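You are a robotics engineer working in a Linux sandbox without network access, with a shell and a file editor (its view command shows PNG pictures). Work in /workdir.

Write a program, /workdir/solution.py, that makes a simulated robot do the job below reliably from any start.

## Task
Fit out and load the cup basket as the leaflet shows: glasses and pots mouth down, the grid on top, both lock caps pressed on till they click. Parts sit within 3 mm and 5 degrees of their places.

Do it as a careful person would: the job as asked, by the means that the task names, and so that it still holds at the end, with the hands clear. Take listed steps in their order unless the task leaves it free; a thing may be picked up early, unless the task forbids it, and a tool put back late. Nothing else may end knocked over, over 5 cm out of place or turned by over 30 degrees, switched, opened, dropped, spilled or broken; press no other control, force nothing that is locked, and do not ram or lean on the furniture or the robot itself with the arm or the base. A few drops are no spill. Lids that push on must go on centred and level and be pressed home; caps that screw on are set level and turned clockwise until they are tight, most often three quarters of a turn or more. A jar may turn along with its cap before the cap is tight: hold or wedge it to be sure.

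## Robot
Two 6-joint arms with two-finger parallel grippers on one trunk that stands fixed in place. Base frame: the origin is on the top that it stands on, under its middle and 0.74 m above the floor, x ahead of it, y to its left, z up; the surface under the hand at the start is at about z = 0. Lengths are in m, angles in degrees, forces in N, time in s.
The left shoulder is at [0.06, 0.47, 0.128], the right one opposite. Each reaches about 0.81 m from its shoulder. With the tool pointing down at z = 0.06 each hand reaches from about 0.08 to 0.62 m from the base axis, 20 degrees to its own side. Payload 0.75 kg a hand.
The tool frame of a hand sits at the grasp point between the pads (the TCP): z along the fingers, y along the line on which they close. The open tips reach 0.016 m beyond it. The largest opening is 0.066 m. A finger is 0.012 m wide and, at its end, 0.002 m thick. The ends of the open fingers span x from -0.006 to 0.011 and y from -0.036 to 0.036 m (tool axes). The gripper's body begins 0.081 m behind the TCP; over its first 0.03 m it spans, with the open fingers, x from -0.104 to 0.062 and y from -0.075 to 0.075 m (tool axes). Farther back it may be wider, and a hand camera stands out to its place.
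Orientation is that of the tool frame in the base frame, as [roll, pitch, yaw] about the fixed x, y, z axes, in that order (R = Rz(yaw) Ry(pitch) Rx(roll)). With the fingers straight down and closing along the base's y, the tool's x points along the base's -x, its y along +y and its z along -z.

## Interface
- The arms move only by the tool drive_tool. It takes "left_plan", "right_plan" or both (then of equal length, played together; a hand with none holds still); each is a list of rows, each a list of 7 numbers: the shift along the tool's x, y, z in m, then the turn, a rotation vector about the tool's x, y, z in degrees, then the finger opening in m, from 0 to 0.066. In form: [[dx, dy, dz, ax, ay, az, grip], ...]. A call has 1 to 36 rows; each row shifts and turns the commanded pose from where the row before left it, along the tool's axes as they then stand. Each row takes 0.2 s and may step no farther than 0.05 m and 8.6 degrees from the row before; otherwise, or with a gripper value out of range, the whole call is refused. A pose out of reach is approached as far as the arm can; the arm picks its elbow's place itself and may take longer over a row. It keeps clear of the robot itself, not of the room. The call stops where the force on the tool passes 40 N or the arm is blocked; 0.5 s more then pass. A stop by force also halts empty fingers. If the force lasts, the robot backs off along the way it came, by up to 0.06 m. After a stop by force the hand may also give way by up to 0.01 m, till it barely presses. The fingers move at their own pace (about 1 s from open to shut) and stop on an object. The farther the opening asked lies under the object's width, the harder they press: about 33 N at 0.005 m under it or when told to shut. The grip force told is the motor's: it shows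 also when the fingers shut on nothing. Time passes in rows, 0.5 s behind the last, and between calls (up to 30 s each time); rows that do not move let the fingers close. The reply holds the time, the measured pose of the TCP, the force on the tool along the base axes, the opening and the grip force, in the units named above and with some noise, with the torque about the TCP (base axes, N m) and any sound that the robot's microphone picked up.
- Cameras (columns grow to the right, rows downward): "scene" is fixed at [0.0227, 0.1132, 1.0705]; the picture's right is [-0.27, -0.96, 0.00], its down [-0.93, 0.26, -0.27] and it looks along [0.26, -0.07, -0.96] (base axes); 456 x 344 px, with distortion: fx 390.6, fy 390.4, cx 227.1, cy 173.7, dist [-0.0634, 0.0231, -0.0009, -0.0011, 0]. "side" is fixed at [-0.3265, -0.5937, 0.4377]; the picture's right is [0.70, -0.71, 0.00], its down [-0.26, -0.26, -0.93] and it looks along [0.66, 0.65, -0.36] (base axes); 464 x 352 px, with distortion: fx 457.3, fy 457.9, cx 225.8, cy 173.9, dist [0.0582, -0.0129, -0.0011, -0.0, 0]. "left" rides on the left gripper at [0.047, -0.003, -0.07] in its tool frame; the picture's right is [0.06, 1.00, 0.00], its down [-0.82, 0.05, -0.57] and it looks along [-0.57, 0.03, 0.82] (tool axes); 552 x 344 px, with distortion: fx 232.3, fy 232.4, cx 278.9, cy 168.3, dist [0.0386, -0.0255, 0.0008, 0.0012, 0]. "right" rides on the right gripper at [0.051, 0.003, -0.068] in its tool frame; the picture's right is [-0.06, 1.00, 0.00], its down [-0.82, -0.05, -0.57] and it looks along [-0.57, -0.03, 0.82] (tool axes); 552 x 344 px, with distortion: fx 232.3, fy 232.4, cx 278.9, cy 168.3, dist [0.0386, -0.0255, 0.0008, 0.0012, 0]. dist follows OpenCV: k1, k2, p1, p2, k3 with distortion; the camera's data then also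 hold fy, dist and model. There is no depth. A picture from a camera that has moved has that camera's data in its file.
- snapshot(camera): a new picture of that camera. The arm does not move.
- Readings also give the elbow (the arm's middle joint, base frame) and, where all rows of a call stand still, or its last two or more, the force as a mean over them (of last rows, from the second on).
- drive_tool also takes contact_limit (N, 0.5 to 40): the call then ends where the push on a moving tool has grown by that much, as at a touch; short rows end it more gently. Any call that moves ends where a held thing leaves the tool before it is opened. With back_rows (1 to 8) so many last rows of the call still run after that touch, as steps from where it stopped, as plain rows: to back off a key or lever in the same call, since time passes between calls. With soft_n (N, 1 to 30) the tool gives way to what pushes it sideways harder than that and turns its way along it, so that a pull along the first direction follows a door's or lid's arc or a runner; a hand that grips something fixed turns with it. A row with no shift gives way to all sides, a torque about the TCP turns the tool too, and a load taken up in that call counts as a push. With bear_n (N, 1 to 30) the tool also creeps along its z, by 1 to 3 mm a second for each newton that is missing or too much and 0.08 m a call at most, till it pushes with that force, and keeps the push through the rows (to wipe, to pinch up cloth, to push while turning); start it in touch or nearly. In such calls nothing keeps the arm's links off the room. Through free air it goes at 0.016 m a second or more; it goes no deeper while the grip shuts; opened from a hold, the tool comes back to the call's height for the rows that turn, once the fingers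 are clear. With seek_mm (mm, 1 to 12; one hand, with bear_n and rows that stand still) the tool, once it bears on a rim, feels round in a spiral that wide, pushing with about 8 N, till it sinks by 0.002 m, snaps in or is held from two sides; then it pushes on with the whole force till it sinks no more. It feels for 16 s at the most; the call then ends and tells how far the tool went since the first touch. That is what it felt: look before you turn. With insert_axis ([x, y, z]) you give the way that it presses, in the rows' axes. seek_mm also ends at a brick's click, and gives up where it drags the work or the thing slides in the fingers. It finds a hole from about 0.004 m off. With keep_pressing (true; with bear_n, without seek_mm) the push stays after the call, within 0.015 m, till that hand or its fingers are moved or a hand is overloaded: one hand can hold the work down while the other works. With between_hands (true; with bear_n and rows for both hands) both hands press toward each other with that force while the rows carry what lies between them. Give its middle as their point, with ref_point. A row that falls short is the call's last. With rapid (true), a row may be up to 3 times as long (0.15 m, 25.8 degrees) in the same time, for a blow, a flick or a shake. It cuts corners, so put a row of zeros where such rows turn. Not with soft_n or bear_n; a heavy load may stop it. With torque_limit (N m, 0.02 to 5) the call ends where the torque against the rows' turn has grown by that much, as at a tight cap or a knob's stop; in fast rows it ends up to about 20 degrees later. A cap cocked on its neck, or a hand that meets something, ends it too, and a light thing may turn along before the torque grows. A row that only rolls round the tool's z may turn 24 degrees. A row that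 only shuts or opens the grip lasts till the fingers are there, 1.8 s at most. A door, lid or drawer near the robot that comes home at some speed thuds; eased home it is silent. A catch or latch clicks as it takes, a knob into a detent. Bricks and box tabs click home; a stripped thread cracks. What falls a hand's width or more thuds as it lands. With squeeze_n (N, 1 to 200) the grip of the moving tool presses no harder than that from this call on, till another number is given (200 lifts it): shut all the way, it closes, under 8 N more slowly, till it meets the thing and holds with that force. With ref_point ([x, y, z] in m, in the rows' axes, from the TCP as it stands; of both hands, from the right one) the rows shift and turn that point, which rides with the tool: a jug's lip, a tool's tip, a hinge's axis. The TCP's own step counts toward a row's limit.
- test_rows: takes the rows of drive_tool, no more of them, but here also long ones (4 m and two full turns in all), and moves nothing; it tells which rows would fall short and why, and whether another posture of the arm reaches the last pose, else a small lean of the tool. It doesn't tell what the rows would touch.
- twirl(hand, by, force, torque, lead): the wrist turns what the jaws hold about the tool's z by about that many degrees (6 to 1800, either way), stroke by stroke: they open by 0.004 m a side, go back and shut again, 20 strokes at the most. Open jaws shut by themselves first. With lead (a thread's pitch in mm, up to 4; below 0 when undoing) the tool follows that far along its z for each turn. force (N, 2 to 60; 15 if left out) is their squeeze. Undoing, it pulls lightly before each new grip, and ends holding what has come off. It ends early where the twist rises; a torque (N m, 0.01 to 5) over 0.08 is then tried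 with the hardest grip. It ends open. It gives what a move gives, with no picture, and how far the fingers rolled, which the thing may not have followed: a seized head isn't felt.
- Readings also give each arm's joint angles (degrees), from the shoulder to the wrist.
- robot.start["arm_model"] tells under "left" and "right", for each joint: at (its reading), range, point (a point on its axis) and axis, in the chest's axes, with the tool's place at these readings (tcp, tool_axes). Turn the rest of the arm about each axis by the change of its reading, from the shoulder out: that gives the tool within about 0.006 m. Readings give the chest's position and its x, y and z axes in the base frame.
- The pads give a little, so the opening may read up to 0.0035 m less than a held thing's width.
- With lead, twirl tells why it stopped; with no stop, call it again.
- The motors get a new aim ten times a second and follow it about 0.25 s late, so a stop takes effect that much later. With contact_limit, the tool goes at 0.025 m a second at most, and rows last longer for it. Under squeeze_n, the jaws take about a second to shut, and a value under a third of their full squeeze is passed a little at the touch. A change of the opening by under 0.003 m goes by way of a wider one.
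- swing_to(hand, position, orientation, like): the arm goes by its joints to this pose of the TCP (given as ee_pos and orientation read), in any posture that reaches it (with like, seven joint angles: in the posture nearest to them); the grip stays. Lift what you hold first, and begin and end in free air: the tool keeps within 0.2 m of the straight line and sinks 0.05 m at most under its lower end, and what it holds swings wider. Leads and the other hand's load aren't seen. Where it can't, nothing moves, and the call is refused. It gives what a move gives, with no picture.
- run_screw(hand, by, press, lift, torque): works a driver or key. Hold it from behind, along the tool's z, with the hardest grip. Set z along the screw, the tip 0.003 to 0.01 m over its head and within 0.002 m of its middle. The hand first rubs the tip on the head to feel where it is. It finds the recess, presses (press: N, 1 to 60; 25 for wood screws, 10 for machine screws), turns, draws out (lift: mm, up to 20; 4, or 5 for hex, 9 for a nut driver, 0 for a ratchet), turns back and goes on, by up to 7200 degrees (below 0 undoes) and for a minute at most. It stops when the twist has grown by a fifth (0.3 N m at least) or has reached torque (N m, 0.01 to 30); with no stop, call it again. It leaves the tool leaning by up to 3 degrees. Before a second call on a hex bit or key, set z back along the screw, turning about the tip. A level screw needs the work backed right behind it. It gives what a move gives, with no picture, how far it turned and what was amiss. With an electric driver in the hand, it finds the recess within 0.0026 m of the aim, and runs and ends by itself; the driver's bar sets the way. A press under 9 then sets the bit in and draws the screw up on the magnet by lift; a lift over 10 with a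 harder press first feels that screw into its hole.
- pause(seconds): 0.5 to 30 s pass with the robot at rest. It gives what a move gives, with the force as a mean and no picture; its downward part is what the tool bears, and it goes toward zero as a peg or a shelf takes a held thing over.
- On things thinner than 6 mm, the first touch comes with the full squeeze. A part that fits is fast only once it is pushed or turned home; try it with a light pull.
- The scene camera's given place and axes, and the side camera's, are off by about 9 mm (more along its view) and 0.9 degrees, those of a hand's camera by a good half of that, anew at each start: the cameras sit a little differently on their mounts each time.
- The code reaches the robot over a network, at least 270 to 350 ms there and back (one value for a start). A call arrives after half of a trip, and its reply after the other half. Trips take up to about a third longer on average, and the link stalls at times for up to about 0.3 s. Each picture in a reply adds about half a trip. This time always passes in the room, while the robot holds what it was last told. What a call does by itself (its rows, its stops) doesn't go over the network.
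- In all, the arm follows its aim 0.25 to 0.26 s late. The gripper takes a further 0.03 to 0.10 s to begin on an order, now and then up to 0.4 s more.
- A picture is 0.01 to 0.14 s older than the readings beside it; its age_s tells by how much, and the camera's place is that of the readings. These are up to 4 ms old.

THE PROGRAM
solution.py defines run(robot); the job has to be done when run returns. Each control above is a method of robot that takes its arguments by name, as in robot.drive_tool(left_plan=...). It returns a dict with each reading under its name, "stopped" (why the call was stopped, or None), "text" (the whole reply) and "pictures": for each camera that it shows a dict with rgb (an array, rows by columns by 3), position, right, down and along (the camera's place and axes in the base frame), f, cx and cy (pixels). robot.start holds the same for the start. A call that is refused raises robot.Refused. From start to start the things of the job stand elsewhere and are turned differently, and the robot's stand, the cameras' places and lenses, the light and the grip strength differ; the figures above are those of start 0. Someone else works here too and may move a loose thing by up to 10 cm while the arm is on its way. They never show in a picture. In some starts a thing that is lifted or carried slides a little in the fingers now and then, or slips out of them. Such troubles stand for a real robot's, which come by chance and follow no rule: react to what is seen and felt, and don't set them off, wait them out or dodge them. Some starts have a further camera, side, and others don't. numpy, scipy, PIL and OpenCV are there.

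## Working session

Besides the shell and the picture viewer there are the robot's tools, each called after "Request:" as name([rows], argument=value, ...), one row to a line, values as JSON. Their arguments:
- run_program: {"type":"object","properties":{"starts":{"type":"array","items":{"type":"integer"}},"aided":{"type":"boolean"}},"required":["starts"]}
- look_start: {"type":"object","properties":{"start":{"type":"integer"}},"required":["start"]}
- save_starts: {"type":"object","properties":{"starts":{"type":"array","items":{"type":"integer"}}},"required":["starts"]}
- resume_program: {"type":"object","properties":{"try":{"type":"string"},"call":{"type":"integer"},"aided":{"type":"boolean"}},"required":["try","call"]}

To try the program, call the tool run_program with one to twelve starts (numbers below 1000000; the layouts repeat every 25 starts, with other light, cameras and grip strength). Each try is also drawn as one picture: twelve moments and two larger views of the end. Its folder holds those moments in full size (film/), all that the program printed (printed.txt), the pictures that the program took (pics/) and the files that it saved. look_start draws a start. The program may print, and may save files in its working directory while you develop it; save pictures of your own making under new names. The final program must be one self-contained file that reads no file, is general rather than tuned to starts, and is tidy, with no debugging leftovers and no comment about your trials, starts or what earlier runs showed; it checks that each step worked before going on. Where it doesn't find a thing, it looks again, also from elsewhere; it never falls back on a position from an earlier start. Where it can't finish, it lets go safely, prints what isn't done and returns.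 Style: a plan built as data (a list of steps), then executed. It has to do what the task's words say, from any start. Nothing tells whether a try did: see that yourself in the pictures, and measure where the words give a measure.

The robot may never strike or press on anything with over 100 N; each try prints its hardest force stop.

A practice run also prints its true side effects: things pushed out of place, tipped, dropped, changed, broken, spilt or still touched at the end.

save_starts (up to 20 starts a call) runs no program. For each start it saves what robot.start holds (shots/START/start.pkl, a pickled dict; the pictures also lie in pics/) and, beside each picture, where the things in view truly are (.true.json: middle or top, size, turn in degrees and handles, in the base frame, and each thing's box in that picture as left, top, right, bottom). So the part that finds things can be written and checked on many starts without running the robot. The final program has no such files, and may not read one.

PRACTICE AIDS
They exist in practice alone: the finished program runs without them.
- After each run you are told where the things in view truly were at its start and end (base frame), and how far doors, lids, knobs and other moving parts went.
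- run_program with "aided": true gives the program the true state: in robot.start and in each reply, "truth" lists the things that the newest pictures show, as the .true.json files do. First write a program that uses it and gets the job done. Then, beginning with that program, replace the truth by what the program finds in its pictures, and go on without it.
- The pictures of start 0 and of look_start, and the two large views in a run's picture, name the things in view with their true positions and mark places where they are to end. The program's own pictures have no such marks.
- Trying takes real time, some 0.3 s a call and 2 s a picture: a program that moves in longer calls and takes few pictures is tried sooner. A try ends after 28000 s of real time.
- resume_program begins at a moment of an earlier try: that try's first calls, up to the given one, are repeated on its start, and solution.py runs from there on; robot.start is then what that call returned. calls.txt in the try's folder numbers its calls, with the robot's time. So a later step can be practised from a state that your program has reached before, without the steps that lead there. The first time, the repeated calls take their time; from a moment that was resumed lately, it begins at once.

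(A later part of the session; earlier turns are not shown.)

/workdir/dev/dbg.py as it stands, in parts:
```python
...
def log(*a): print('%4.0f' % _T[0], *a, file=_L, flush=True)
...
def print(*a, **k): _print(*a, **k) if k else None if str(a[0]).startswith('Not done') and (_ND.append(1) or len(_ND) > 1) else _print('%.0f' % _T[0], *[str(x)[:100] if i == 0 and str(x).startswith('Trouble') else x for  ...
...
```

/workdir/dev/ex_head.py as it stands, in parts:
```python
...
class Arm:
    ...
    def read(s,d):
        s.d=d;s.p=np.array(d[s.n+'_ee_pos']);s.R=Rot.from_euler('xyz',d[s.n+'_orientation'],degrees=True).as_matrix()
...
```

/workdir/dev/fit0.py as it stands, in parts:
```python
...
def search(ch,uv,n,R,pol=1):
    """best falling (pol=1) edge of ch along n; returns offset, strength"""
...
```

```bash
cd /workdir && cat > dev/q1.py <<'E'
import re,glob,collections
import numpy as np
D=collections.defaultdict(list)
for f in sorted(glob.glob('runs/03*/log.txt')+glob.glob('runs/02[5-9]*/log.txt')):
    L=open(f).read().split('\n')
    for i,l in enumerate(L):
        m=re.search(r'presence (.*) (-?[\d.]+)$',l)
        if m and ' check ' in L[i-1]:
            q=re.findall(m[1]+r'\[\d+\] (\d+)/(\d+)',L[i-1])
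            a=sum(int(x) for x,y in q);b=sum(int(y) for x,y in q)
            D[m[1]].append((float(m[2]),round(a/max(b,1),2),a,b,len(q),f.split('/')[1],l.split()[0]))
for k,v in D.items():
    v.sort()
    print(k,len(v),np.percentile([x[0] for x in v],[5,25,50]))
    for x in v[:28 if 'sauce' in k else 8]: print('   ',x)
E
python3 dev/q1.py; cat dev/dbg.py; cat dev/w.py
```

```text
long divider 72 [0.7    0.7475 0.76  ]
    (0.68, 0.8, 179, 225, 2, '027_start27', '212')
    (0.69, 0.81, 179, 222, 2, '030_start27', '219')
    (0.69, 0.81, 179, 222, 2, '034_start102', '149')
    (0.7, 0.79, 179, 228, 2, '033_start77', '171')
    (0.7, 0.88, 207, 234, 2, '033_start76', '176')
    (0.71, 0.84, 196, 233, 2, '034_start101', '177')
    (0.72, 0.85, 193, 226, 2, '035_start112', '169')
    (0.72, 0.85, 207, 243, 2, '035_start111', '154')
cross divider 72 [0.72 0.74 0.75]
    (0.71, 0.81, 167, 205, 2, '030_start29', '291')
    (0.71, 0.85, 164, 194, 2, '033_start76', '344')
    (0.72, 0.8, 165, 206, 2, '030_start29', '242')
    (0.72, 0.81, 153, 189, 2, '035_start112', '315')
    (0.72, 0.85, 175, 207, 2, '025_start6', '459')
    (0.72, 0.85, 176, 207, 2, '033_start76', '399')
    (0.73, 0.84, 173, 205, 2, '025_start6', '378')
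    (0.73, 0.85, 157, 185, 2, '034_start102', '298')
cream pot 266 [0.14 0.77 0.8 ]
    (0.0, 0.0, 0, 0, 1, '030_start32', '1236')
    (0.0, 0.0, 0, 0, 1, '030_start32', '1236')
    (0.0, 0.0, 0, 0, 1, '030_start32', '1236')
    (0.0, 0.0, 0, 0, 2, '030_start32', '1254')
    (0.0, 0.0, 0, 0, 2, '030_start32', '2294')
    (0.0, 0.0, 0, 0, 2, '030_start32', '3332')
    (0.06, 0.27, 39, 144, 2, '033_start80', '518')
    (0.08, 0.44, 61, 139, 2, '030_start28', '1044')
sauce pot 315 [0.107 0.37  0.7  ]
    (0.0, 0.0, 0, 0, 1, '030_start32', '1236')
    (0.0, 0.0, 0, 0, 1, '030_start32', '1236')
    (0.0, 0.0, 0, 0, 1, '030_start32', '1236')
    (0.01, 0.34, 50, 147, 2, '034_start100', '1394')
    (0.02, 0.46, 58, 126, 2, '035_start113', '1362')
    (0.02, 0.72, 28, 39, 2, '036_start38', '1073')
    (0.03, 0.43, 54, 125, 2, '035_start113', '1102')
    (0.07, 0.42, 62, 146, 2, '034_start106', '1769')
    (0.08, 0.4, 50, 125, 2, '025_start41', '1350')
    (0.08, 0.45, 66, 148, 2, '034_start106', '1618')
    (0.08, 0.68, 23, 34, 2, '036_start38', '2041')
    (0.09, 0.51, 64, 125, 2, '034_start103', '1749')
    (0.1, 0.37, 49, 133, 2, '034_start106', '1414')
    (0.1, 0.38, 56, 147, 2, '034_start106', '1921')
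    (0.1, 0.41, 53, 130, 2, '025_start41', '2463')
    (0.1, 0.43, 63, 146, 2, '034_start106', '1694')
    (0.11, 0.29, 42, 147, 2, '034_start101', '1430')
    (0.11, 0.55, 44, 80, 2, '036_start38', '1794')
    (0.12, 0.34, 44, 131, 2, '035_start113', '938')
    (0.12, 0.43, 28, 65, 2, '036_start38', '1673')
    (0.13, 0.36, 45, 125, 2, '025_start41', '2241')
    (0.13, 0.43, 53, 123, 2, '025_start41', '1795')
    (0.13, 0.43, 63, 145, 2, '034_start106', '1542')
    (0.13, 0.46, 60, 130, 2, '025_start41', '2018')
    (0.14, 0.41, 52, 126, 2, '035_start113', '1297')
    (0.14, 0.42, 54, 128, 2, '035_start113', '1168')
    (0.14, 0.46, 57, 124, 2, '034_start103', '1674')
    (0.14, 0.46, 57, 124, 2, '034_start103', '1898')
shot glass 216 [0.2975 0.73   0.74  ]
    (0.0, 0.0, 0, 0, 1, '030_start32', '1236')
    (0.0, 0.0, 0, 0, 1, '030_start32', '1236')
    (0.0, 0.0, 0, 0, 1, '030_start32', '1236')
    (0.05, 0.09, 10, 115, 2, '027_start27', '3752')
    (0.06, 0.09, 12, 132, 2, '027_start27', '2073')
    (0.06, 0.13, 14, 111, 2, '027_start27', '4317')
    (0.07, 0.11, 13, 121, 2, '027_start27', '2618')
    (0.07, 0.12, 13, 112, 2, '027_start27', '3166')
grid 35 [0.731 0.845 0.86 ]
    (0.71, 0.99, 302, 305, 1, '027_start31', '1222')
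    (0.71, 1.0, 318, 319, 1, '030_start31', '1280')
    (0.74, 1.0, 240, 240, 1, '030_start27', '1544')
    (0.74, 1.0, 323, 324, 1, '030_start32', '1196')
    (0.78, 0.99, 288, 291, 1, '030_start29', '1008')
    (0.78, 0.99, 302, 304, 1, '025_start6', '1639')
    (0.82, 0.98, 242, 247, 1, '035_start112', '1602')
    (0.83, 1.0, 248, 248, 1, '031_start32', '181')
lock cap 65 [0.84 0.86 0.87]
    (0.82, 0.91, 109, 120, 2, '032_start51', '332')
    (0.82, 0.98, 110, 112, 2, '033_start76', '1109')
    (0.83, 0.97, 116, 120, 2, '025_start6', '1745')
    (0.84, 0.7, 84, 120, 2, '030_start27', '1665')
    (0.84, 0.88, 106, 120, 2, '035_start112', '1752')
    (0.84, 0.89, 93, 104, 2, '033_start77', '1238')
    (0.84, 0.9, 108, 120, 2, '030_start27', '1870')
    (0.85, 0.76, 91, 120, 2, '033_start75', '894')
import os, pickle, time, traceback
np.set_printoptions(precision=1, suppress=True, linewidth=200)
_L = open('log.txt', 'w'); _T = [0]; _SH = []; _FITS = []
def log(*a): print('%4.0f' % _T[0], *a, file=_L, flush=True)
def _xy(T): return np.r_[T[:3, 3], bearing(T[:, 0]), tilt(T)]
def wrap(cls, name, before=None, after=None):
    f = cls[name] if isinstance(cls, dict) else getattr(cls, name, None)
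    if f is None: return
    def g(*a, **k):
        if before: before(*a, **k)
        r = f(*a, **k)
        if after: after(r, *a, **k)
        return r
    if isinstance(cls, dict): cls[name] = g
    else: setattr(cls, name, g)
def _note(r, s, reply):
    _T[0] = reply.get('time', _T[0]); s.force = np.array(reply[s.name + '_force'])
    for l in reply.get('text', '').split('\n'):
        if s.name == 'left' and any(w in l for w in ('sound', 'click', 'thud', 'heard')): log('HEARD', l[:200])
    if reply.get('stopped'): log('STOP', s.name, reply['stopped'], _xy(s.tool), s.force, s.width)
wrap(Arm, 'note', after=_note)
def _shot(r, s, picture, frame=None):
    s.n = len(_SH); _SH.append({k: v for k, v in picture.items() if k != 'rgb'}); os.makedirs('sh', exist_ok=True)
    cv2.imwrite(f'sh/{s.n}.jpg', picture['rgb'][:, :, ::-1], [cv2.IMWRITE_JPEG_QUALITY, 97, cv2.IMWRITE_JPEG_SAMPLING_FACTOR, cv2.IMWRITE_JPEG_SAMPLING_FACTOR_444])
    _SH[-1]['frame'] = s.frame
wrap(Shot, '__init__', after=_shot)
wrap(Arm, 'snap', after=lambda r, s: _SH[r.n].update(arm=s.name, mount=s.mount, width=s.width, joints=s.joints))
def _ser(ts): return [(t.shape.name, t.frame.copy(), t.shape.boxes if t.shape.name == 'hand' else None) for t in ts]
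def _fit(r, sightings, slack, spans):
    who = [f.name for f in traceback.extract_stack()[:-1] if f.name not in ('g', '<listcomp>', '<genexpr>', '<lambda>', 'fit', 'measure', 'refined')][-1]
    nm = lambda s: s.name + '.rim' * (isinstance(s, Perforated) and not s.holes)
    _FITS.append(dict(who=who, t=_T[0], slack=slack, S=[(s.n, s.frame.copy(), _ser(list(s.covers) + list(c)), nm(shape), at(r[0] * 0), at(r[0]), a, b) for (s, shape, at, c), a, b in zip(sightings, r[1], r[2])]))
    if who == 'tumbled_fits': _FITS.pop(); return
    if who not in ('basket_guesses','identify') and not (who == 'track_mesh' and len(spans) == 2):
        log('    fit#%d' % (len(_FITS) - 1), who, ' '.join('%s[%d] %d/%d' % (x[3], x[0], x[6], x[7]) for x in _FITS[-1]['S']), r[0] if slack[0] > .01 else '')
wrap(globals(), 'adjust', after=_fit)
wrap(Trouble, '__init__', before=lambda s, m: log('TROUBLE', m))
wrap(Arm, 'settle', after=lambda r, s, tool, *a, **k: log('   settle', s.name, to_twist(inv(tool) @ s.tool), 'F', s.force))
wrap(Arm, 'grip', after=lambda r, s, o: log('   grip', s.name, o, '%.1f' % s.width, 'F', s.force))
wrap(Bench, 'go', before=lambda s, a, t: log('   go', a.name, t[:3, 3], np.degrees(a.inverse(t)).round()))
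wrap(Bench, 'calibrate', after=lambda r, s: log('CAL', [(1000 * a.offsets).round() for a in s.arms], _xy(s.basket.frame), 'leaflet', _xy(s.leaflet.frame), s.scene_error[:2, 3]))
wrap(Bench, 'survey', after=lambda r, s, *a: log('MAP', '; '.join('%s %s %.2f' % (t.shape.name, _xy(t.frame)[:4].round(), t.quality) for t in s.loose), 'missing', [m.name for m in s.missing()]))
wrap(Job, 'advance', before=lambda s, st: log('STEP', st.shape.name, st[1:], 'cpu %.0f' % time.process_time()))
wrap(Job, 'grasp', before=lambda s, m: log('  pick', m.arm.name, m.thing.shape.name, _xy(m.take.frame), 'lean %.0f' % (180 - tilt(m.take.tool)), 'at', carry(m.take.tool, PAD), 'cost %.1f' % m.cost))
wrap(Arm, 'creep', after=lambda r, s, *t, **k: log('     creep', s.name, to_twist(inv(t[-1] @ s.load.frame) @ s.tool @ s.load.frame) if s.load else to_twist(inv(t[-1]) @ s.tool), 'F', s.force, 'trim', 1000 * s.trim))
wrap(Job, 'slide_basket', before=lambda s, m: (log('SLIDE', (m.leave.frame - m.take.frame)[:2, 3]), print('slide', (m.leave.frame - m.take.frame)[:2, 3].round())))
wrap(Job, 'set_down', before=lambda s, a, f: log('RELAY', a.name, f[:3, 3]))
wrap(Arm, 'follow', after=lambda r, s, tools: len(tools) == 1 and traceback.extract_stack()[-3].name == 'press' and log('   press', to_twist(inv(tools[0]) @ s.tool), 'z %.1f' % s.tool[2, 3], 'F', s.force, 'w %.1f' % s.width))
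wrap(Job, 'miss', after=lambda r, s, a, p: log('  miss', r, 'F', a.force, 'pad', carry(inv(a.load.frame), PAD), 'w %.1f' % a.width))
wrap(globals(), 'sits_right', after=lambda r, st, f: log('  CHECK', st.shape.name, to_twist(inv(place_of(st)) @ f), r))
wrap(globals(), 'presence', after=lambda r, s, t, *c: traceback.extract_stack()[-3].name not in ('identify', 'refined') and log('    presence', t.shape.name, '%.2f' % r))
def _tumb(r, shots, shape, others):
    r = max([t for t in r if t.middle[2] > 24 and clearance(others, t.middle[None]) > 8], key=lambda t: t.quality, default=Thing(shape, shift(), 0))
    _FITS.append(dict(who='tumbled', shots=[(s.n, s.frame.copy()) for s in shots], shape=shape.name, others=_ser(others), frame=r.frame, q=r.quality))
    log('TUMBLED #%d' % (len(_FITS) - 1), shape.name, [s.n for s in shots], 'q %.2f' % r.quality, carry(inv(others[0].frame), r.middle), 'tilt %.0f' % tilt(r.frame))
wrap(globals(), 'tumbled_fits', after=_tumb)
_print = print
_ND = []
def print(*a, **k): _print(*a, **k) if k else None if str(a[0]).startswith('Not done') and (_ND.append(1) or len(_ND) > 1) else _print('%.0f' % _T[0], *[str(x)[:100] if i == 0 and str(x).startswith('Trouble') else x for i, x in enumerate(a)])
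_run = run
def run(robot):
    try: _run(robot)
    except Exception: log(traceback.format_exc()); print('' if 'Trouble' in traceback.format_exc()[-200:] else traceback.format_exc()[-350:])
    finally:
        pickle.dump((_SH, _FITS), open('fits.pkl', 'wb')); print('end t=%.0f cpu=%.0f shots=%d' % (_T[0], time.process_time(), len(_SH)))
import sys,time;sys.path.insert(0,'/workdir/dev')
import os;os.environ['OPENBLAS_NUM_THREADS']='1'
from u import pickle,json,glob,mont,snaps,zoom,plot
from lib import *
np.set_printoptions(precision=2,suppress=True,linewidth=170)
def over(shot,things,k=1.5,flip=True,covers=(),text=True,im=None):
    im=im if im is not None else cv2.resize(shot.picture['rgb'],None,fx=k,fy=k,interpolation=cv2.INTER_CUBIC);L=[]
    for t in things:
        P=shot.visible_edges(t.shape,t.frame,covers);u,n=shot.trace(P,t.frame)
        if not len(P): continue
        o=shot.edge_offsets(t.shape.colour,u,n,1.5)
        for (x,y),e in zip(u,o): cv2.circle(im,(int((x+.5)*k*16-8),int((y+.5)*k*16-8)),10,(0,255,0) if abs(e)<.8 else (255,0,255),-1,cv2.LINE_AA,4)
        L.append((u.mean(0)*k,'%s %.2f'%(t.shape.name[:5],t.quality)))
    if flip: im=im[::-1,::-1].copy()
    for c,s in L if text else (): cv2.putText(im,s,tuple(int(v) for v in (np.array(im.shape[1::-1])-c if flip else c)),0,.45,(255,255,0),1)
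    return im
def xyy(T): return np.r_[T[:3,3],bearing(T[:,0]),tilt(T)]
def shots006(s,idx):
    st=pickle.load(open(f'shots/{s}/start.pkl','rb'));C=pickle.load(open('dev/cal.pkl','rb'))
    class R: start=st
    S=snaps(f'006_start{s}');out=[]
    for i in idx:
        A=Arm(R,S[i]['cam']);A.mount,A.offsets,b=C[s,A.name];A.note(S[i]['read']);sh=A.shot_of(S[i]);sh.basket=Thing(BASKET,b);sh.arm=A;out.append(sh)
    return out
import lib as _lib
SHAPES={v.name:v for k,v in vars(_lib).items() if isinstance(v,Shape)};SHAPES.update({k+'.rim':v.rim for k,v in list(SHAPES.items()) if hasattr(v,'rim')});SHAPES['rim']=BASKET.rim
def _things(L): return [Thing(Shape('hand',b) if b is not None else SHAPES[n],f) for n,f,b in L]
class Run:
    def __init__(s,name):
        s.d=glob.glob(f'runs/{name}')[-1] if '_' in name else name;s.SH,s.F=pickle.load(open(s.d+'/fits.pkl','rb'))
    def shot(s,n,frame=None,covers=()):
        m=s.SH[n];p=dict(m,rgb=cv2.imread(f'{s.d}/sh/{n}.jpg')[:,:,::-1].copy());sh=Shot(p,m['frame'] if frame is None else frame);sh.n=n
        if 'mount' in m: sh.tool=sh.frame@inv(m['mount']);sh.block_fingers(sh.tool,m['width'])
        sh.covers=_things(covers);return sh
    def fit(s,i):
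        "list of (shot with covers, shape, guess, frame)"
        return [(s.shot(*x[:3]),SHAPES[x[3]],x[4],x[5]) for x in s.F[i]['S']]
    def ims(s,i,k=1.4,guess=False):
        D={}
        for sh,shape,g,f in s.fit(i): D[sh.n]=over(sh,[Thing(shape,g if guess else f)],k,text=False,flip=False,im=D.get(sh.n))
        for n in D:
            D[n]=D[n][::-1,::-1].copy();cv2.putText(D[n],'%s #%d sh%d'%(s.d[5:],i,n),(4,16),0,.5,(255,255,0),1)
        return list(D.values())
import re
def bench(R,cls=None):
    L=open(R.d+'/log.txt').read();c=re.search(r'CAL.*\)\] \[(.*?)\] leaflet \[(.*?)\] \[(.*?)\]',L);b,l,e=[np.array(x.split(),float) for x in c.groups()]
    class Rb: start=pickle.load(open('shots/0/start.pkl','rb'))
    J=(cls or Job)(Rb);J.basket=Thing(BASKET,shift(*b[:3])@turn(Z,b[3]));J.leaflet=Thing(LEAFLET,shift(*l[:3])@turn(Y,30));J.scene_error=shift(*e);J.home=b[:2]
    m=re.search(r'\n *(\d+) MAP (.*) missing',L);J.map=[Thing(SHAPES[n.strip()],shift(*v[:3])@turn(Z,v[3])) for n,v in ((n,np.array(v.split(),float)) for n,v in re.findall(r'([a-z ]+) \[(.*?)\]',m[2]))];J.tmap=int(m[1])
    return J
```

```bash
cd /workdir && cat >> dev/q1.py <<'E'
print('=====')
for k,v in D.items():
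    if k in ('sauce pot','cream pot','shot glass'):
        print(k)
        for x in v:
            if 0.24<x[0]<0.62: print('   ',x)
E
python3 dev/q1.py | sed -n '/=====/,$p' | tr -d "(),'" | paste - - | cut -c1-140
```

```text
=====	cream pot
    0.26 0.37 61 163 2 034_start106 567	    0.44 0.41 65 157 2 034_start103 608
sauce pot	    0.25 0.49 95 193 2 036_start88 2577
    0.25 0.55 106 193 2 036_start113 2480	    0.25 0.57 110 192 2 036_start88 2215
    0.25 0.59 114 192 2 036_start88 2504	    0.25 0.73 140 192 2 036_start63 2109
    0.25 0.88 15 17 2 036_start113 1683	    0.26 0.6 115 192 2 036_start88 2285
    0.26 0.6 115 192 2 036_start88 2724	    0.26 0.66 127 192 2 036_start63 2251
    0.26 0.77 148 192 2 036_start63 2614	    0.26 0.78 149 192 2 036_start63 2393
    0.27 0.45 18 40 2 036_start63 1152	    0.27 0.62 23 37 2 036_start88 1795
    0.27 0.83 159 192 2 036_start63 2180	    0.27 0.86 25 29 2 036_start38 1920
    0.29 0.66 107 161 2 036_start113 2050	    0.29 0.7 21 30 2 036_start88 1924
    0.32 0.68 26 38 2 036_start63 1815	    0.33 0.66 85 128 2 036_start113 1608
    0.34 0.79 126 160 2 036_start63 2035	    0.35 0.77 135 175 2 036_start88 1720
    0.36 0.73 127 174 2 036_start88 979	    0.37 0.71 115 163 2 036_start113 284
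    0.37 0.72 112 155 2 036_start88 2142	    0.38 0.59 90 153 2 036_start88 1593
    0.38 0.64 104 162 2 036_start113 990	    0.38 0.66 114 172 2 036_start38 1716
    0.38 0.7 123 176 2 036_start63 1857	    0.38 0.74 143 192 2 036_start38 318
    0.39 0.64 115 179 2 036_start88 1965	    0.39 0.77 122 159 2 036_start38 991
    0.4 0.72 124 173 2 036_start38 1962	    0.4 0.75 129 173 2 036_start63 1074
    0.41 0.64 112 175 2 036_start113 1858	    0.42 0.67 129 192 2 036_start113 299
    0.42 0.8 12 15 2 036_start113 1814	    0.42 0.86 131 153 2 036_start63 1739
    0.44 0.6 102 169 2 036_start113 1738	    0.44 0.76 133 174 2 036_start38 302
    0.44 0.76 134 176 2 036_start63 296	    0.44 0.78 137 176 2 036_start88 277
    0.46 0.69 114 165 2 036_start38 1596	    0.47 0.67 129 192 2 036_start88 293
    0.48 0.8 12 15 2 036_start113 1934	    0.49 0.68 131 192 2 036_start63 312
    0.49 0.79 145 184 2 036_start38 2085	    0.49 0.81 138 171 2 036_start88 1846
    0.49 0.83 138 167 2 036_start38 1840	    0.5 0.8 133 167 2 036_start63 1985
    0.55 0.81 124 154 2 036_start113 1991	    0.6 0.86 152 176 2 036_start88 2094
shot glass	    0.34 0.25 23 93 2 034_start100 1738
    0.4 0.34 51 151 2 034_start100 2143	    0.55 0.48 54 113 2 034_start105 1893
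```

```bash
cd /workdir && cp -r src dev/src_v7 && python3 dev/build.py dbg && cat src/d_arm.py src/e_planner.py
```

```text
# ---------------------------------------------------------------- arms

DOWN = np.diag([-1.0, 1.0, -1.0])
TOOL_AXES = np.array([[0, 0, 1], [0, 1, 0], [-1, 0, 0]], float)
PAD = np.array([3.0, 0.0, 10.0])
WIDE = 66.0
WRIST_REACH = 590.0
JOINT_LOW = np.radians([-170, 12, 0, -100, 12, -165])
JOINT_HIGH = np.radians([170, 175, 155, 100, 121, 165])


def leaning(degrees):
    """A tool pointing down, its fingers swung forward along x by that much."""
    return spin(-Y * np.radians(degrees)) @ DOWN


class Arm:
    """One arm. Its joints read a little off and trail their command; both are made up for here."""

    def __init__(self, robot, name, pair):
        self.robot, self.name, self.pair = robot, name, pair
        start = robot.start
        model = start['arm_model'][name]
        shoulder, elbow, wrist, tcp = 1000 * np.array([model['point'][i] for i in (1, 3, 5)] + [model['tcp']])
        self.links = norm([elbow - shoulder, wrist - elbow, tcp - wrist], axis=1)
        self.shoulder = shoulder + 1000 * np.array(start['chest position'])
        self.side = np.sign(self.shoulder[1])
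        self.offsets = np.zeros(6)
        self.trim = np.zeros(6)
        self.drift = shift()
        self.load = None
        self.opening = WIDE
        self.note(start)
        self.aim, self.aim_known = self.tool, False
        self.mount = self.told_mount = inv(self.tool) @ Shot.told_frame(start['pictures'][name])

    def note(self, reply):
        rotation = Rotation.from_euler('xyz', reply[f'{self.name}_orientation'], degrees=True).as_matrix()
        self.joints = self.inverse(self.drift @ pose(rotation, 1000 * np.array(reply[f'{self.name}_ee_pos'])))
        self.width = 1000 * reply[f'{self.name}_grip_width']
        self.force = np.array(reply[f'{self.name}_force'])

    def displace(self, offset):
        """Take the whole arm to stand that far from where it was thought to."""
        self.shoulder, self.drift, self.aim = self.shoulder + offset, shift(*offset) @ self.drift, shift(*offset) @ self.aim

    def holds(self, shape):
        return max(shape.grip.width - 7, 1) < self.width < 1.17 * shape.grip.width + 3.5

    @property
    def tool(self):
        return self.forward(self.joints + self.offsets)

    def bulk(self, tool):
        """The hand and its load as things, with the tool at the given pose."""
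        if self.load is None:
            return [Thing(hand_shape(round(self.opening)), tool)]
        return [Thing(hand_shape(round(self.load.shape.grip.width)), tool), Thing(self.load.shape, tool @ self.load.frame)]

    def forward(self, joints):
        waist, lift, bend, roll, pitch, twirl = joints
        upper = spin(Z * waist) @ spin(-Y * lift)
        fore = upper @ spin(Y * bend)
        hand = fore @ spin(X * roll) @ spin(Y * pitch) @ spin(X * twirl)
        return pose(hand @ TOOL_AXES, self.shoulder + self.links @ [upper[:, 0], fore[:, 0], hand[:, 0]])

    def wrist(self, tool):
        """The wrist's place, from the shoulder."""
        return tool[:3, 3] - self.links[2] * tool[:3, 2] - self.shoulder

    def inverse(self, tool):
        upper, fore, _ = self.links
        wrist = self.wrist(tool)
        bend = np.arccos(np.clip((wrist @ wrist - upper ** 2 - fore ** 2) / (2 * upper * fore), -1, 1))
        lift = np.arctan2(wrist[2], norm(wrist[:2])) + np.arctan2(fore * np.sin(bend), upper + fore * np.cos(bend))
        waist = np.arctan2(wrist[1], wrist[0])
        rest = (spin(Z * waist) @ spin(Y * (bend - lift))).T @ tool[:3, :3] @ TOOL_AXES.T
        return np.array([waist, lift, bend, np.arctan2(rest[1, 0], -rest[2, 0]),
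                         np.arccos(np.clip(rest[0, 0], -1, 1)), np.arctan2(rest[0, 1], rest[0, 2])])

    def reaches(self, tool, spare=0.0):
        wrist = self.wrist(tool)
        if norm(wrist) > WRIST_REACH - spare or norm(wrist[:2]) < 120:
            return False
        joints, body = self.inverse(tool) - self.offsets, carry(tool, -110 * Z) - self.shoulder
        meets_base = body[2] < 100 and norm(body[:2]) < 135 + 45 * min(abs(joints[5]), 1) + min(180 - tilt(tool), 20)
        return not meets_base and np.all((JOINT_LOW < joints) & (joints < JOINT_HIGH))

    def drawn_in(self, tool):
        """The pose, brought toward the shoulder as far as is needed to reach it."""
        wrist = self.wrist(tool)
        allowed = np.sqrt((WRIST_REACH + 5) ** 2 - wrist[2] ** 2)
        return shift(*wrist[:2] * min(0, allowed / norm(wrist[:2]) - 1)) @ tool

    def lag(self, joints, ways):
        """How far each joint trails its command when it moves the given way (-1 to 1)."""
        reach = norm(self.wrist(self.forward(joints))[:2]) / 500
        sag = np.array([0, 1.35 * reach - 0.18, -0.55, 0, -0.05, 0])
        friction = np.array([0.1, 0.86 * reach - 0.05, 0.35, 0.1, 0.15, 0.1])
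        return np.radians(sag + friction * ways) + self.trim

    def resync(self):
        """Give the robot a command that is known exactly."""
        aim = inv(self.drift) @ self.drawn_in(self.forward(self.joints + self.lag(self.joints, np.zeros(6))))
        angles = Rotation.from_matrix(aim[:3, :3]).as_euler('xyz', degrees=True).round(1)
        position = (aim[:3, 3] / 1000).round(4)
        try:
            reply = self.robot.swing_to(hand=self.name, position=position.tolist(), orientation=angles.tolist())
        except self.robot.Refused:
            return
        for arm in self.pair:
            arm.note(reply)
        self.aim = self.drift @ pose(Rotation.from_euler('xyz', angles, degrees=True).as_matrix(), 1000 * position)
        self.aim_known = not reply['stopped']

    def drive(self, aims):
        """Send commanded poses, one per row; returns the replies' text."""
        heard, aims = '', list(aims)
        while aims:
            rows = []
            while aims and len(rows) < 36:
                twist = to_twist(inv(self.aim) @ aims[0])
                excess = max(norm(twist[:3]) / 45, norm(twist[3:]) / 140)
                if excess > 1:
                    twist /= np.ceil(excess)
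                else:
                    aims.pop(0)
                metres, degrees = (twist[:3] / 1000).round(4), np.degrees(twist[3:] / 1000).round(2)
                self.aim = self.aim @ pose(spin(np.radians(degrees)), 1000 * metres)
                rows.append([*metres.tolist(), *degrees.tolist(), round(float(self.opening) / 1000, 4)])
            try:
                reply = self.robot.drive_tool(**{f'{self.name}_plan': rows})
                for arm in self.pair:
                    arm.note(reply)
                heard += reply['text']
                problem = reply['stopped'] or ('out of reach' in reply['text'] and 'a pose was out of reach')
            except self.robot.Refused as refusal:
                problem = str(refusal)
            if problem:
                self.aim = self.forward(self.joints + self.lag(self.joints, np.zeros(6)))
                self.aim_known = False
                raise Trouble(f'the {self.name} arm stopped: {problem}')
        return heard

    def follow(self, tools):
        """Take the tool through poses, one per row, leading each joint by its lag."""
        path = [self.joints] + [self.inverse(self.drawn_in(tool)) - self.offsets for tool in tools]
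        return self.drive([self.forward(joints + self.lag(joints, np.tanh((joints - path[max(i - 3, 0)]) / 0.0015)))
                           for i, joints in enumerate(path[1:])])

    def creep(self, *stations, pace=4.0):
        """Go straight to each of some poses close by, at so many mm a row."""
        tools = []
        for start, end in zip((self.tool, *stations), stations):
            twist = to_twist(inv(start) @ end)
            count = 1 + int(max(norm(twist[:3]), norm(twist[3:]) / 8) / pace)
            tools += [start @ from_twist(twist * (i + 1) / count) for i in range(count)]
        return self.follow(tools)

    def settle(self, tool, within, point=PAD, pace=4.0):
        """Creep to a pose till a point of the tool frame is within so many mm of where it should be."""
        tool = self.drawn_in(tool)
        for count in range(8):
            self.creep(tool, pace=pace)
            miss = np.r_[carry(tool, point) - carry(self.tool, point), to_twist(tool @ inv(self.tool))[3:]]
            if norm(miss * (1, 1, 0.25, 0.02, 0.02, 0.06)) < within:
                return
            if count and norm(miss[:3]) > max(16 - 2 * count, 7):
                raise Trouble(f'something is in the way of the {self.name} hand')
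            self.trim = np.clip(self.trim + 0.35 * (self.inverse(tool) - self.offsets - self.joints), -0.012, 0.012)

    def grip(self, opening):
        self.opening = opening
        self.drive([self.aim] * 3)

    def snap(self):
        picture = self.robot.snapshot(camera=self.name)['pictures'][self.name]
        self.joints = self.inverse(self.drift @ Shot.told_frame(picture) @ inv(self.told_mount))
        shot = Shot(picture, self.tool @ self.mount)
        shot.block_fingers(self.tool, self.width)
        return shot

    def fit_mount(self, pictures):
        """Find how the camera truly sits on the hand, from the fingers in its pictures."""
        mount = self.told_mount
        shots = [Shot(picture, mount) for picture in pictures]
        fingers = finger_shape(self.width)
        steps = np.r_[0:13:1.5, -12:0:1.5]
        frame = best_of(shots, fingers, [shift(*mount[:3, :3] @ step) for step in lattice(steps, steps, steps * 1.3)])
        found = fit(shots, fingers, frame, (3, 3, 3, 6, 6, 6), spans=(6, 4, 3, 2, 2), pivot=mount[:3, 3])
        if found.quality < 0.6:
            raise Trouble(f'the {self.name} fingers are not made out')
        self.mount = inv(found.frame) @ mount

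    def fit_offsets(self, views, basket):
        """Find the joints' offsets from (joint readings, basket seen from the tool) pairs.

        Returns the basket's pose and the worst misfit.
        """
        def misfits(values):
            frame = inv(basket @ from_twist(np.r_[values[6:8], 0, 0, 0, values[8]]))
            return np.concatenate([
                to_twist(frame @ self.forward(joints + values[:6] / 1000) @ seen) * (1, 1, 1, 0.1, 0.1, 0.2)
                for joints, seen in views] + [0.3 * values / (6, 6, 6, 40, 40, 40, 200, 200, 200)])

        best = least_squares(misfits, np.zeros(9), method='lm', max_nfev=60)
        self.offsets = best.x[:6] / 1000
        return basket @ from_twist(np.r_[best.x[6:8], 0, 0, 0, best.x[8]]), abs(best.fun[:-9]).max()


# ---------------------------------------------------------------- planning

SAFE_HEIGHT = 112.0
SHOULDER_ROOM = 125.0
RELEASE = 7.0
LOOK_BACK = shift(0, 25, -120)
LEANS = (0, 10, -10, 20, -20, 28, 35)
RIGHTING_LEANS = (35, 45, -45, 55, -55, 65, 80, -80, 92, -92, 110, -110, 125, -130, 140)

# A way to hold a part: the part's pose, turned to suit, the tool's pose in the part's frame, and the fingers' opening.
Hold = namedtuple('Hold', 'cost frame tool opening')


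def cloud_of(things):
    return np.vstack([carry(thing.frame, thing.shape.cloud) for thing in things])


def lowest(things):
    return min(carry(thing.frame, thing.shape.corners)[:, 2].min() for thing in things)


def clearance(things, cloud):
    """How far the things keep from a cloud of points, up to 40 mm."""
    least = 40.0
    for thing in things:
        low, high = thing.shape.boxes.transpose(1, 0, 2)
        local = (cloud - thing.frame[:3, 3]) @ thing.frame[:3, :3]
        local = local[np.all((low.min(0) - 40 < local) & (local < high.max(0) + 40), axis=1), None]
        outside = np.maximum(low - local, local - high)
        least = (norm(np.maximum(outside, 0), axis=2) + np.minimum(outside.max(2), 0)).min(initial=least)
    return least


def fouls_shoulder(arm, things, spare=0.0):
    """Whether one of the things would catch on the arm's own shoulder when it is raised."""
    return any(norm(cloud_of([thing])[:, :2] - arm.shoulder[:2], axis=1).min() < SHOULDER_ROOM + spare for thing in things)


def sidestep(arm, cloud):
    """The level shift that takes the load out from under the shoulder and keeps clearest of the cloud."""
    def merit(slide):
        return min(clearance(arm.bulk(shift(z=25) @ slide @ arm.tool), cloud), 20) - norm(slide[:2, 3]) / 5

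    slides = [shift(*offset) for offset in lattice(range(-90, 91, 10), range(-90, 91, 10))]
    return max((slide for slide in slides if not fouls_shoulder(arm, arm.bulk(slide @ arm.tool)[1:], 8)), key=merit)


def joint_path(arm, stations):
    """Poses a row apart that lead through the stations, given as joint angles."""
    tools = []
    for start, end in zip(stations, stations[1:]):
        marks = [arm.forward(joints) for joints in np.linspace(start, end, 5)]
        twists = np.array([to_twist(inv(a) @ b) for a, b in zip(marks, marks[1:])])
        rows = max(norm(twists[:, :3], axis=1).sum() / 28, norm(twists[:, 3:], axis=1).sum() / 100)
        shares = np.linspace(0, 1, int(np.ceil(rows - 0.001)) + 1)[1:]
        shares -= 0.06 * np.sin(2 * np.pi * shares)
        tools += [arm.forward(start + share * (end - start)) for share in shares]
    return tools


def route(arm, goal, cloud):
    """The freest way to the goal. Longer ways pass over everything that may stand on the table."""
    ends = [arm.tool, arm.drawn_in(goal)]
    margins = np.array([min(clearance(arm.bulk(tool), cloud), 22) - 2 for tool in ends])
    floor = min(SAFE_HEIGHT, *(lowest(arm.bulk(tool)) for tool in ends))

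    def station(tool, height, tuck):
        wrist = arm.wrist(tool)[:2]
        raised = arm.drawn_in(shift(z=max(0, height - lowest(arm.bulk(tool)))) @ tool)
        return arm.inverse(shift(*-wrist * np.clip(tuck, 0, max(norm(wrist) - 220, 0)) / norm(wrist)) @ raised)

    def freedom(tool):
        bulk, distances = arm.bulk(tool), np.array([apart(tool, end) for end in ends])
        if lowest(bulk) < (SAFE_HEIGHT if distances.min() > 45 else floor) - 8:
            return 0
        share = (clearance(bulk, cloud) + 3) / max(min(20, *(margins + distances / 10)) + 3, 0.1)
        return min(share, 0.5) if fouls_shoulder(arm, bulk[1:]) else share

    best = (0.35, None)
    for height, tuck in [(0, 0)] + list(itertools.product((SAFE_HEIGHT, 160, 220), (0, 40, 100, 180))):
        first, last = ([station(tool, height, min(tuck, 30)), station(tool, height, tuck)] for tool in ends)
        tools = joint_path(arm, [arm.inverse(ends[0]), *first, *last[::-1], arm.inverse(ends[1])])
        best = max(best, (min(map(freedom, tools), default=1), tools), key=lambda option: option[0])
        if best[0] >= 1:
            break
    if best[1] is None:
        raise Trouble(f'the {arm.name} arm has no free way')
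    return best[1]


def viewpoint(arm, target, distance, dip, things, heading=None):
    """A free tool pose whose camera looks at the target from about that distance, dip and heading."""
    radial = bearing(target - arm.shoulder)
    cloud = cloud_of(things)
    tall = [thing for thing in things if thing.shape in (LEAFLET, MAST)]
    options = lattice(radial + arm.side * np.arange(-48, 85, 12), range(30, 91, 8),
                      distance * np.array([0.85, 1, 1.15, 1.3, 1.5]), (17, 25))
    off_heading = options[:, 0] - radial if heading is None else 2 * wrapped(options[:, 0] - heading, 180)
    costs = (off_heading / 40) ** 2 + (((options[:, 1:] - (dip, distance, 17)) / (12, 45, 8)) ** 2).sum(1)
    for azimuth, slope, length, off_axis in options[np.argsort(costs + abs(options[:, 0] - radial) / 60)]:
        rotation = spin(Z * np.radians(azimuth)) @ leaning(90 - slope - off_axis)
        eye = target - length * rotation @ spin(-Y * np.radians(off_axis)) @ Z
        tool = pose(rotation, eye - rotation @ arm.mount[:3, 3])
        if (arm.reaches(tool) and lowest(arm.bulk(tool)) > SAFE_HEIGHT and clearance(arm.bulk(tool), cloud) > 38
                and not hidden(eye, target + lattice((-40, 40), (-40, 40), (0,)), tall).all()):
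            return tool
    raise Trouble(f'the {arm.name} hand has no view of {target.round()}')


def grips_of(thing):
    """The (cost, tool pose in the thing's frame) pairs with which a thing may be taken."""
    points, leans, shortfalls = thing.shape.grip.points, LEANS, (0,)
    if not upright(thing.frame):
        points, leans, shortfalls = np.outer((0.65, 0.8, 0.4, 0.2), thing.shape.height * Z), RIGHTING_LEANS, (0, 2.5)
    return [(3 * rank + 4 * short, shift(*point) @ pose(leaning(lean)) @ shift(*-PAD - short * Z))
            for (rank, point), lean, short in itertools.product(enumerate(points), leans, shortfalls)]


def best_hold(arm, shape, frame, grip, cloud, taking, spare=0.0, room=3.0):
    """The best turn of a grip for taking a part from a pose or leaving it there; None if none will do."""
    width, holds = shape.width_at(carry(grip, PAD)), []
    openings = [shape.grip.opening if taking else width + RELEASE]
    if taking and shape in CUPS:
        openings = [*openings * (room > 0), width + 5]
    for degrees, opening in itertools.product(shape.turns, openings):
        hand, tool = hand_shape(round(opening)), frame @ turn(Z, degrees) @ grip
        raised = shift(z=shape.grip.entry + 4) @ tool
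        if abs(tool[2, 1]) < 0.3 and arm.reaches(raised, spare) and arm.reaches(tool) and lowest([Thing(hand, tool)]) > 0:
            away = arm.drawn_in(tool @ LOOK_BACK if taking else shift(z=20) @ raised)
            gap = clearance([Thing(hand, tool)], cloud)
            if gap > room and arm.reaches(away, -10) and clearance([Thing(hand, raised), Thing(hand, away)], cloud) > 8:
                joints = arm.inverse(raised)
                slant = ((180 - tilt(tool)) / 20) ** 2 + 100 * tool[2, 1] ** 2
                strain = 0.6 / joints[2] ** 2 + 0.2 / joints[4] ** 2 + joints[5] ** 2 / 3
                holds.append(Hold(60 / (gap + 3 - room) + openings[0] - opening + slant + strain, frame @ turn(Z, degrees), grip, opening))
    return min(holds, key=lambda hold: hold.cost, default=None)
```

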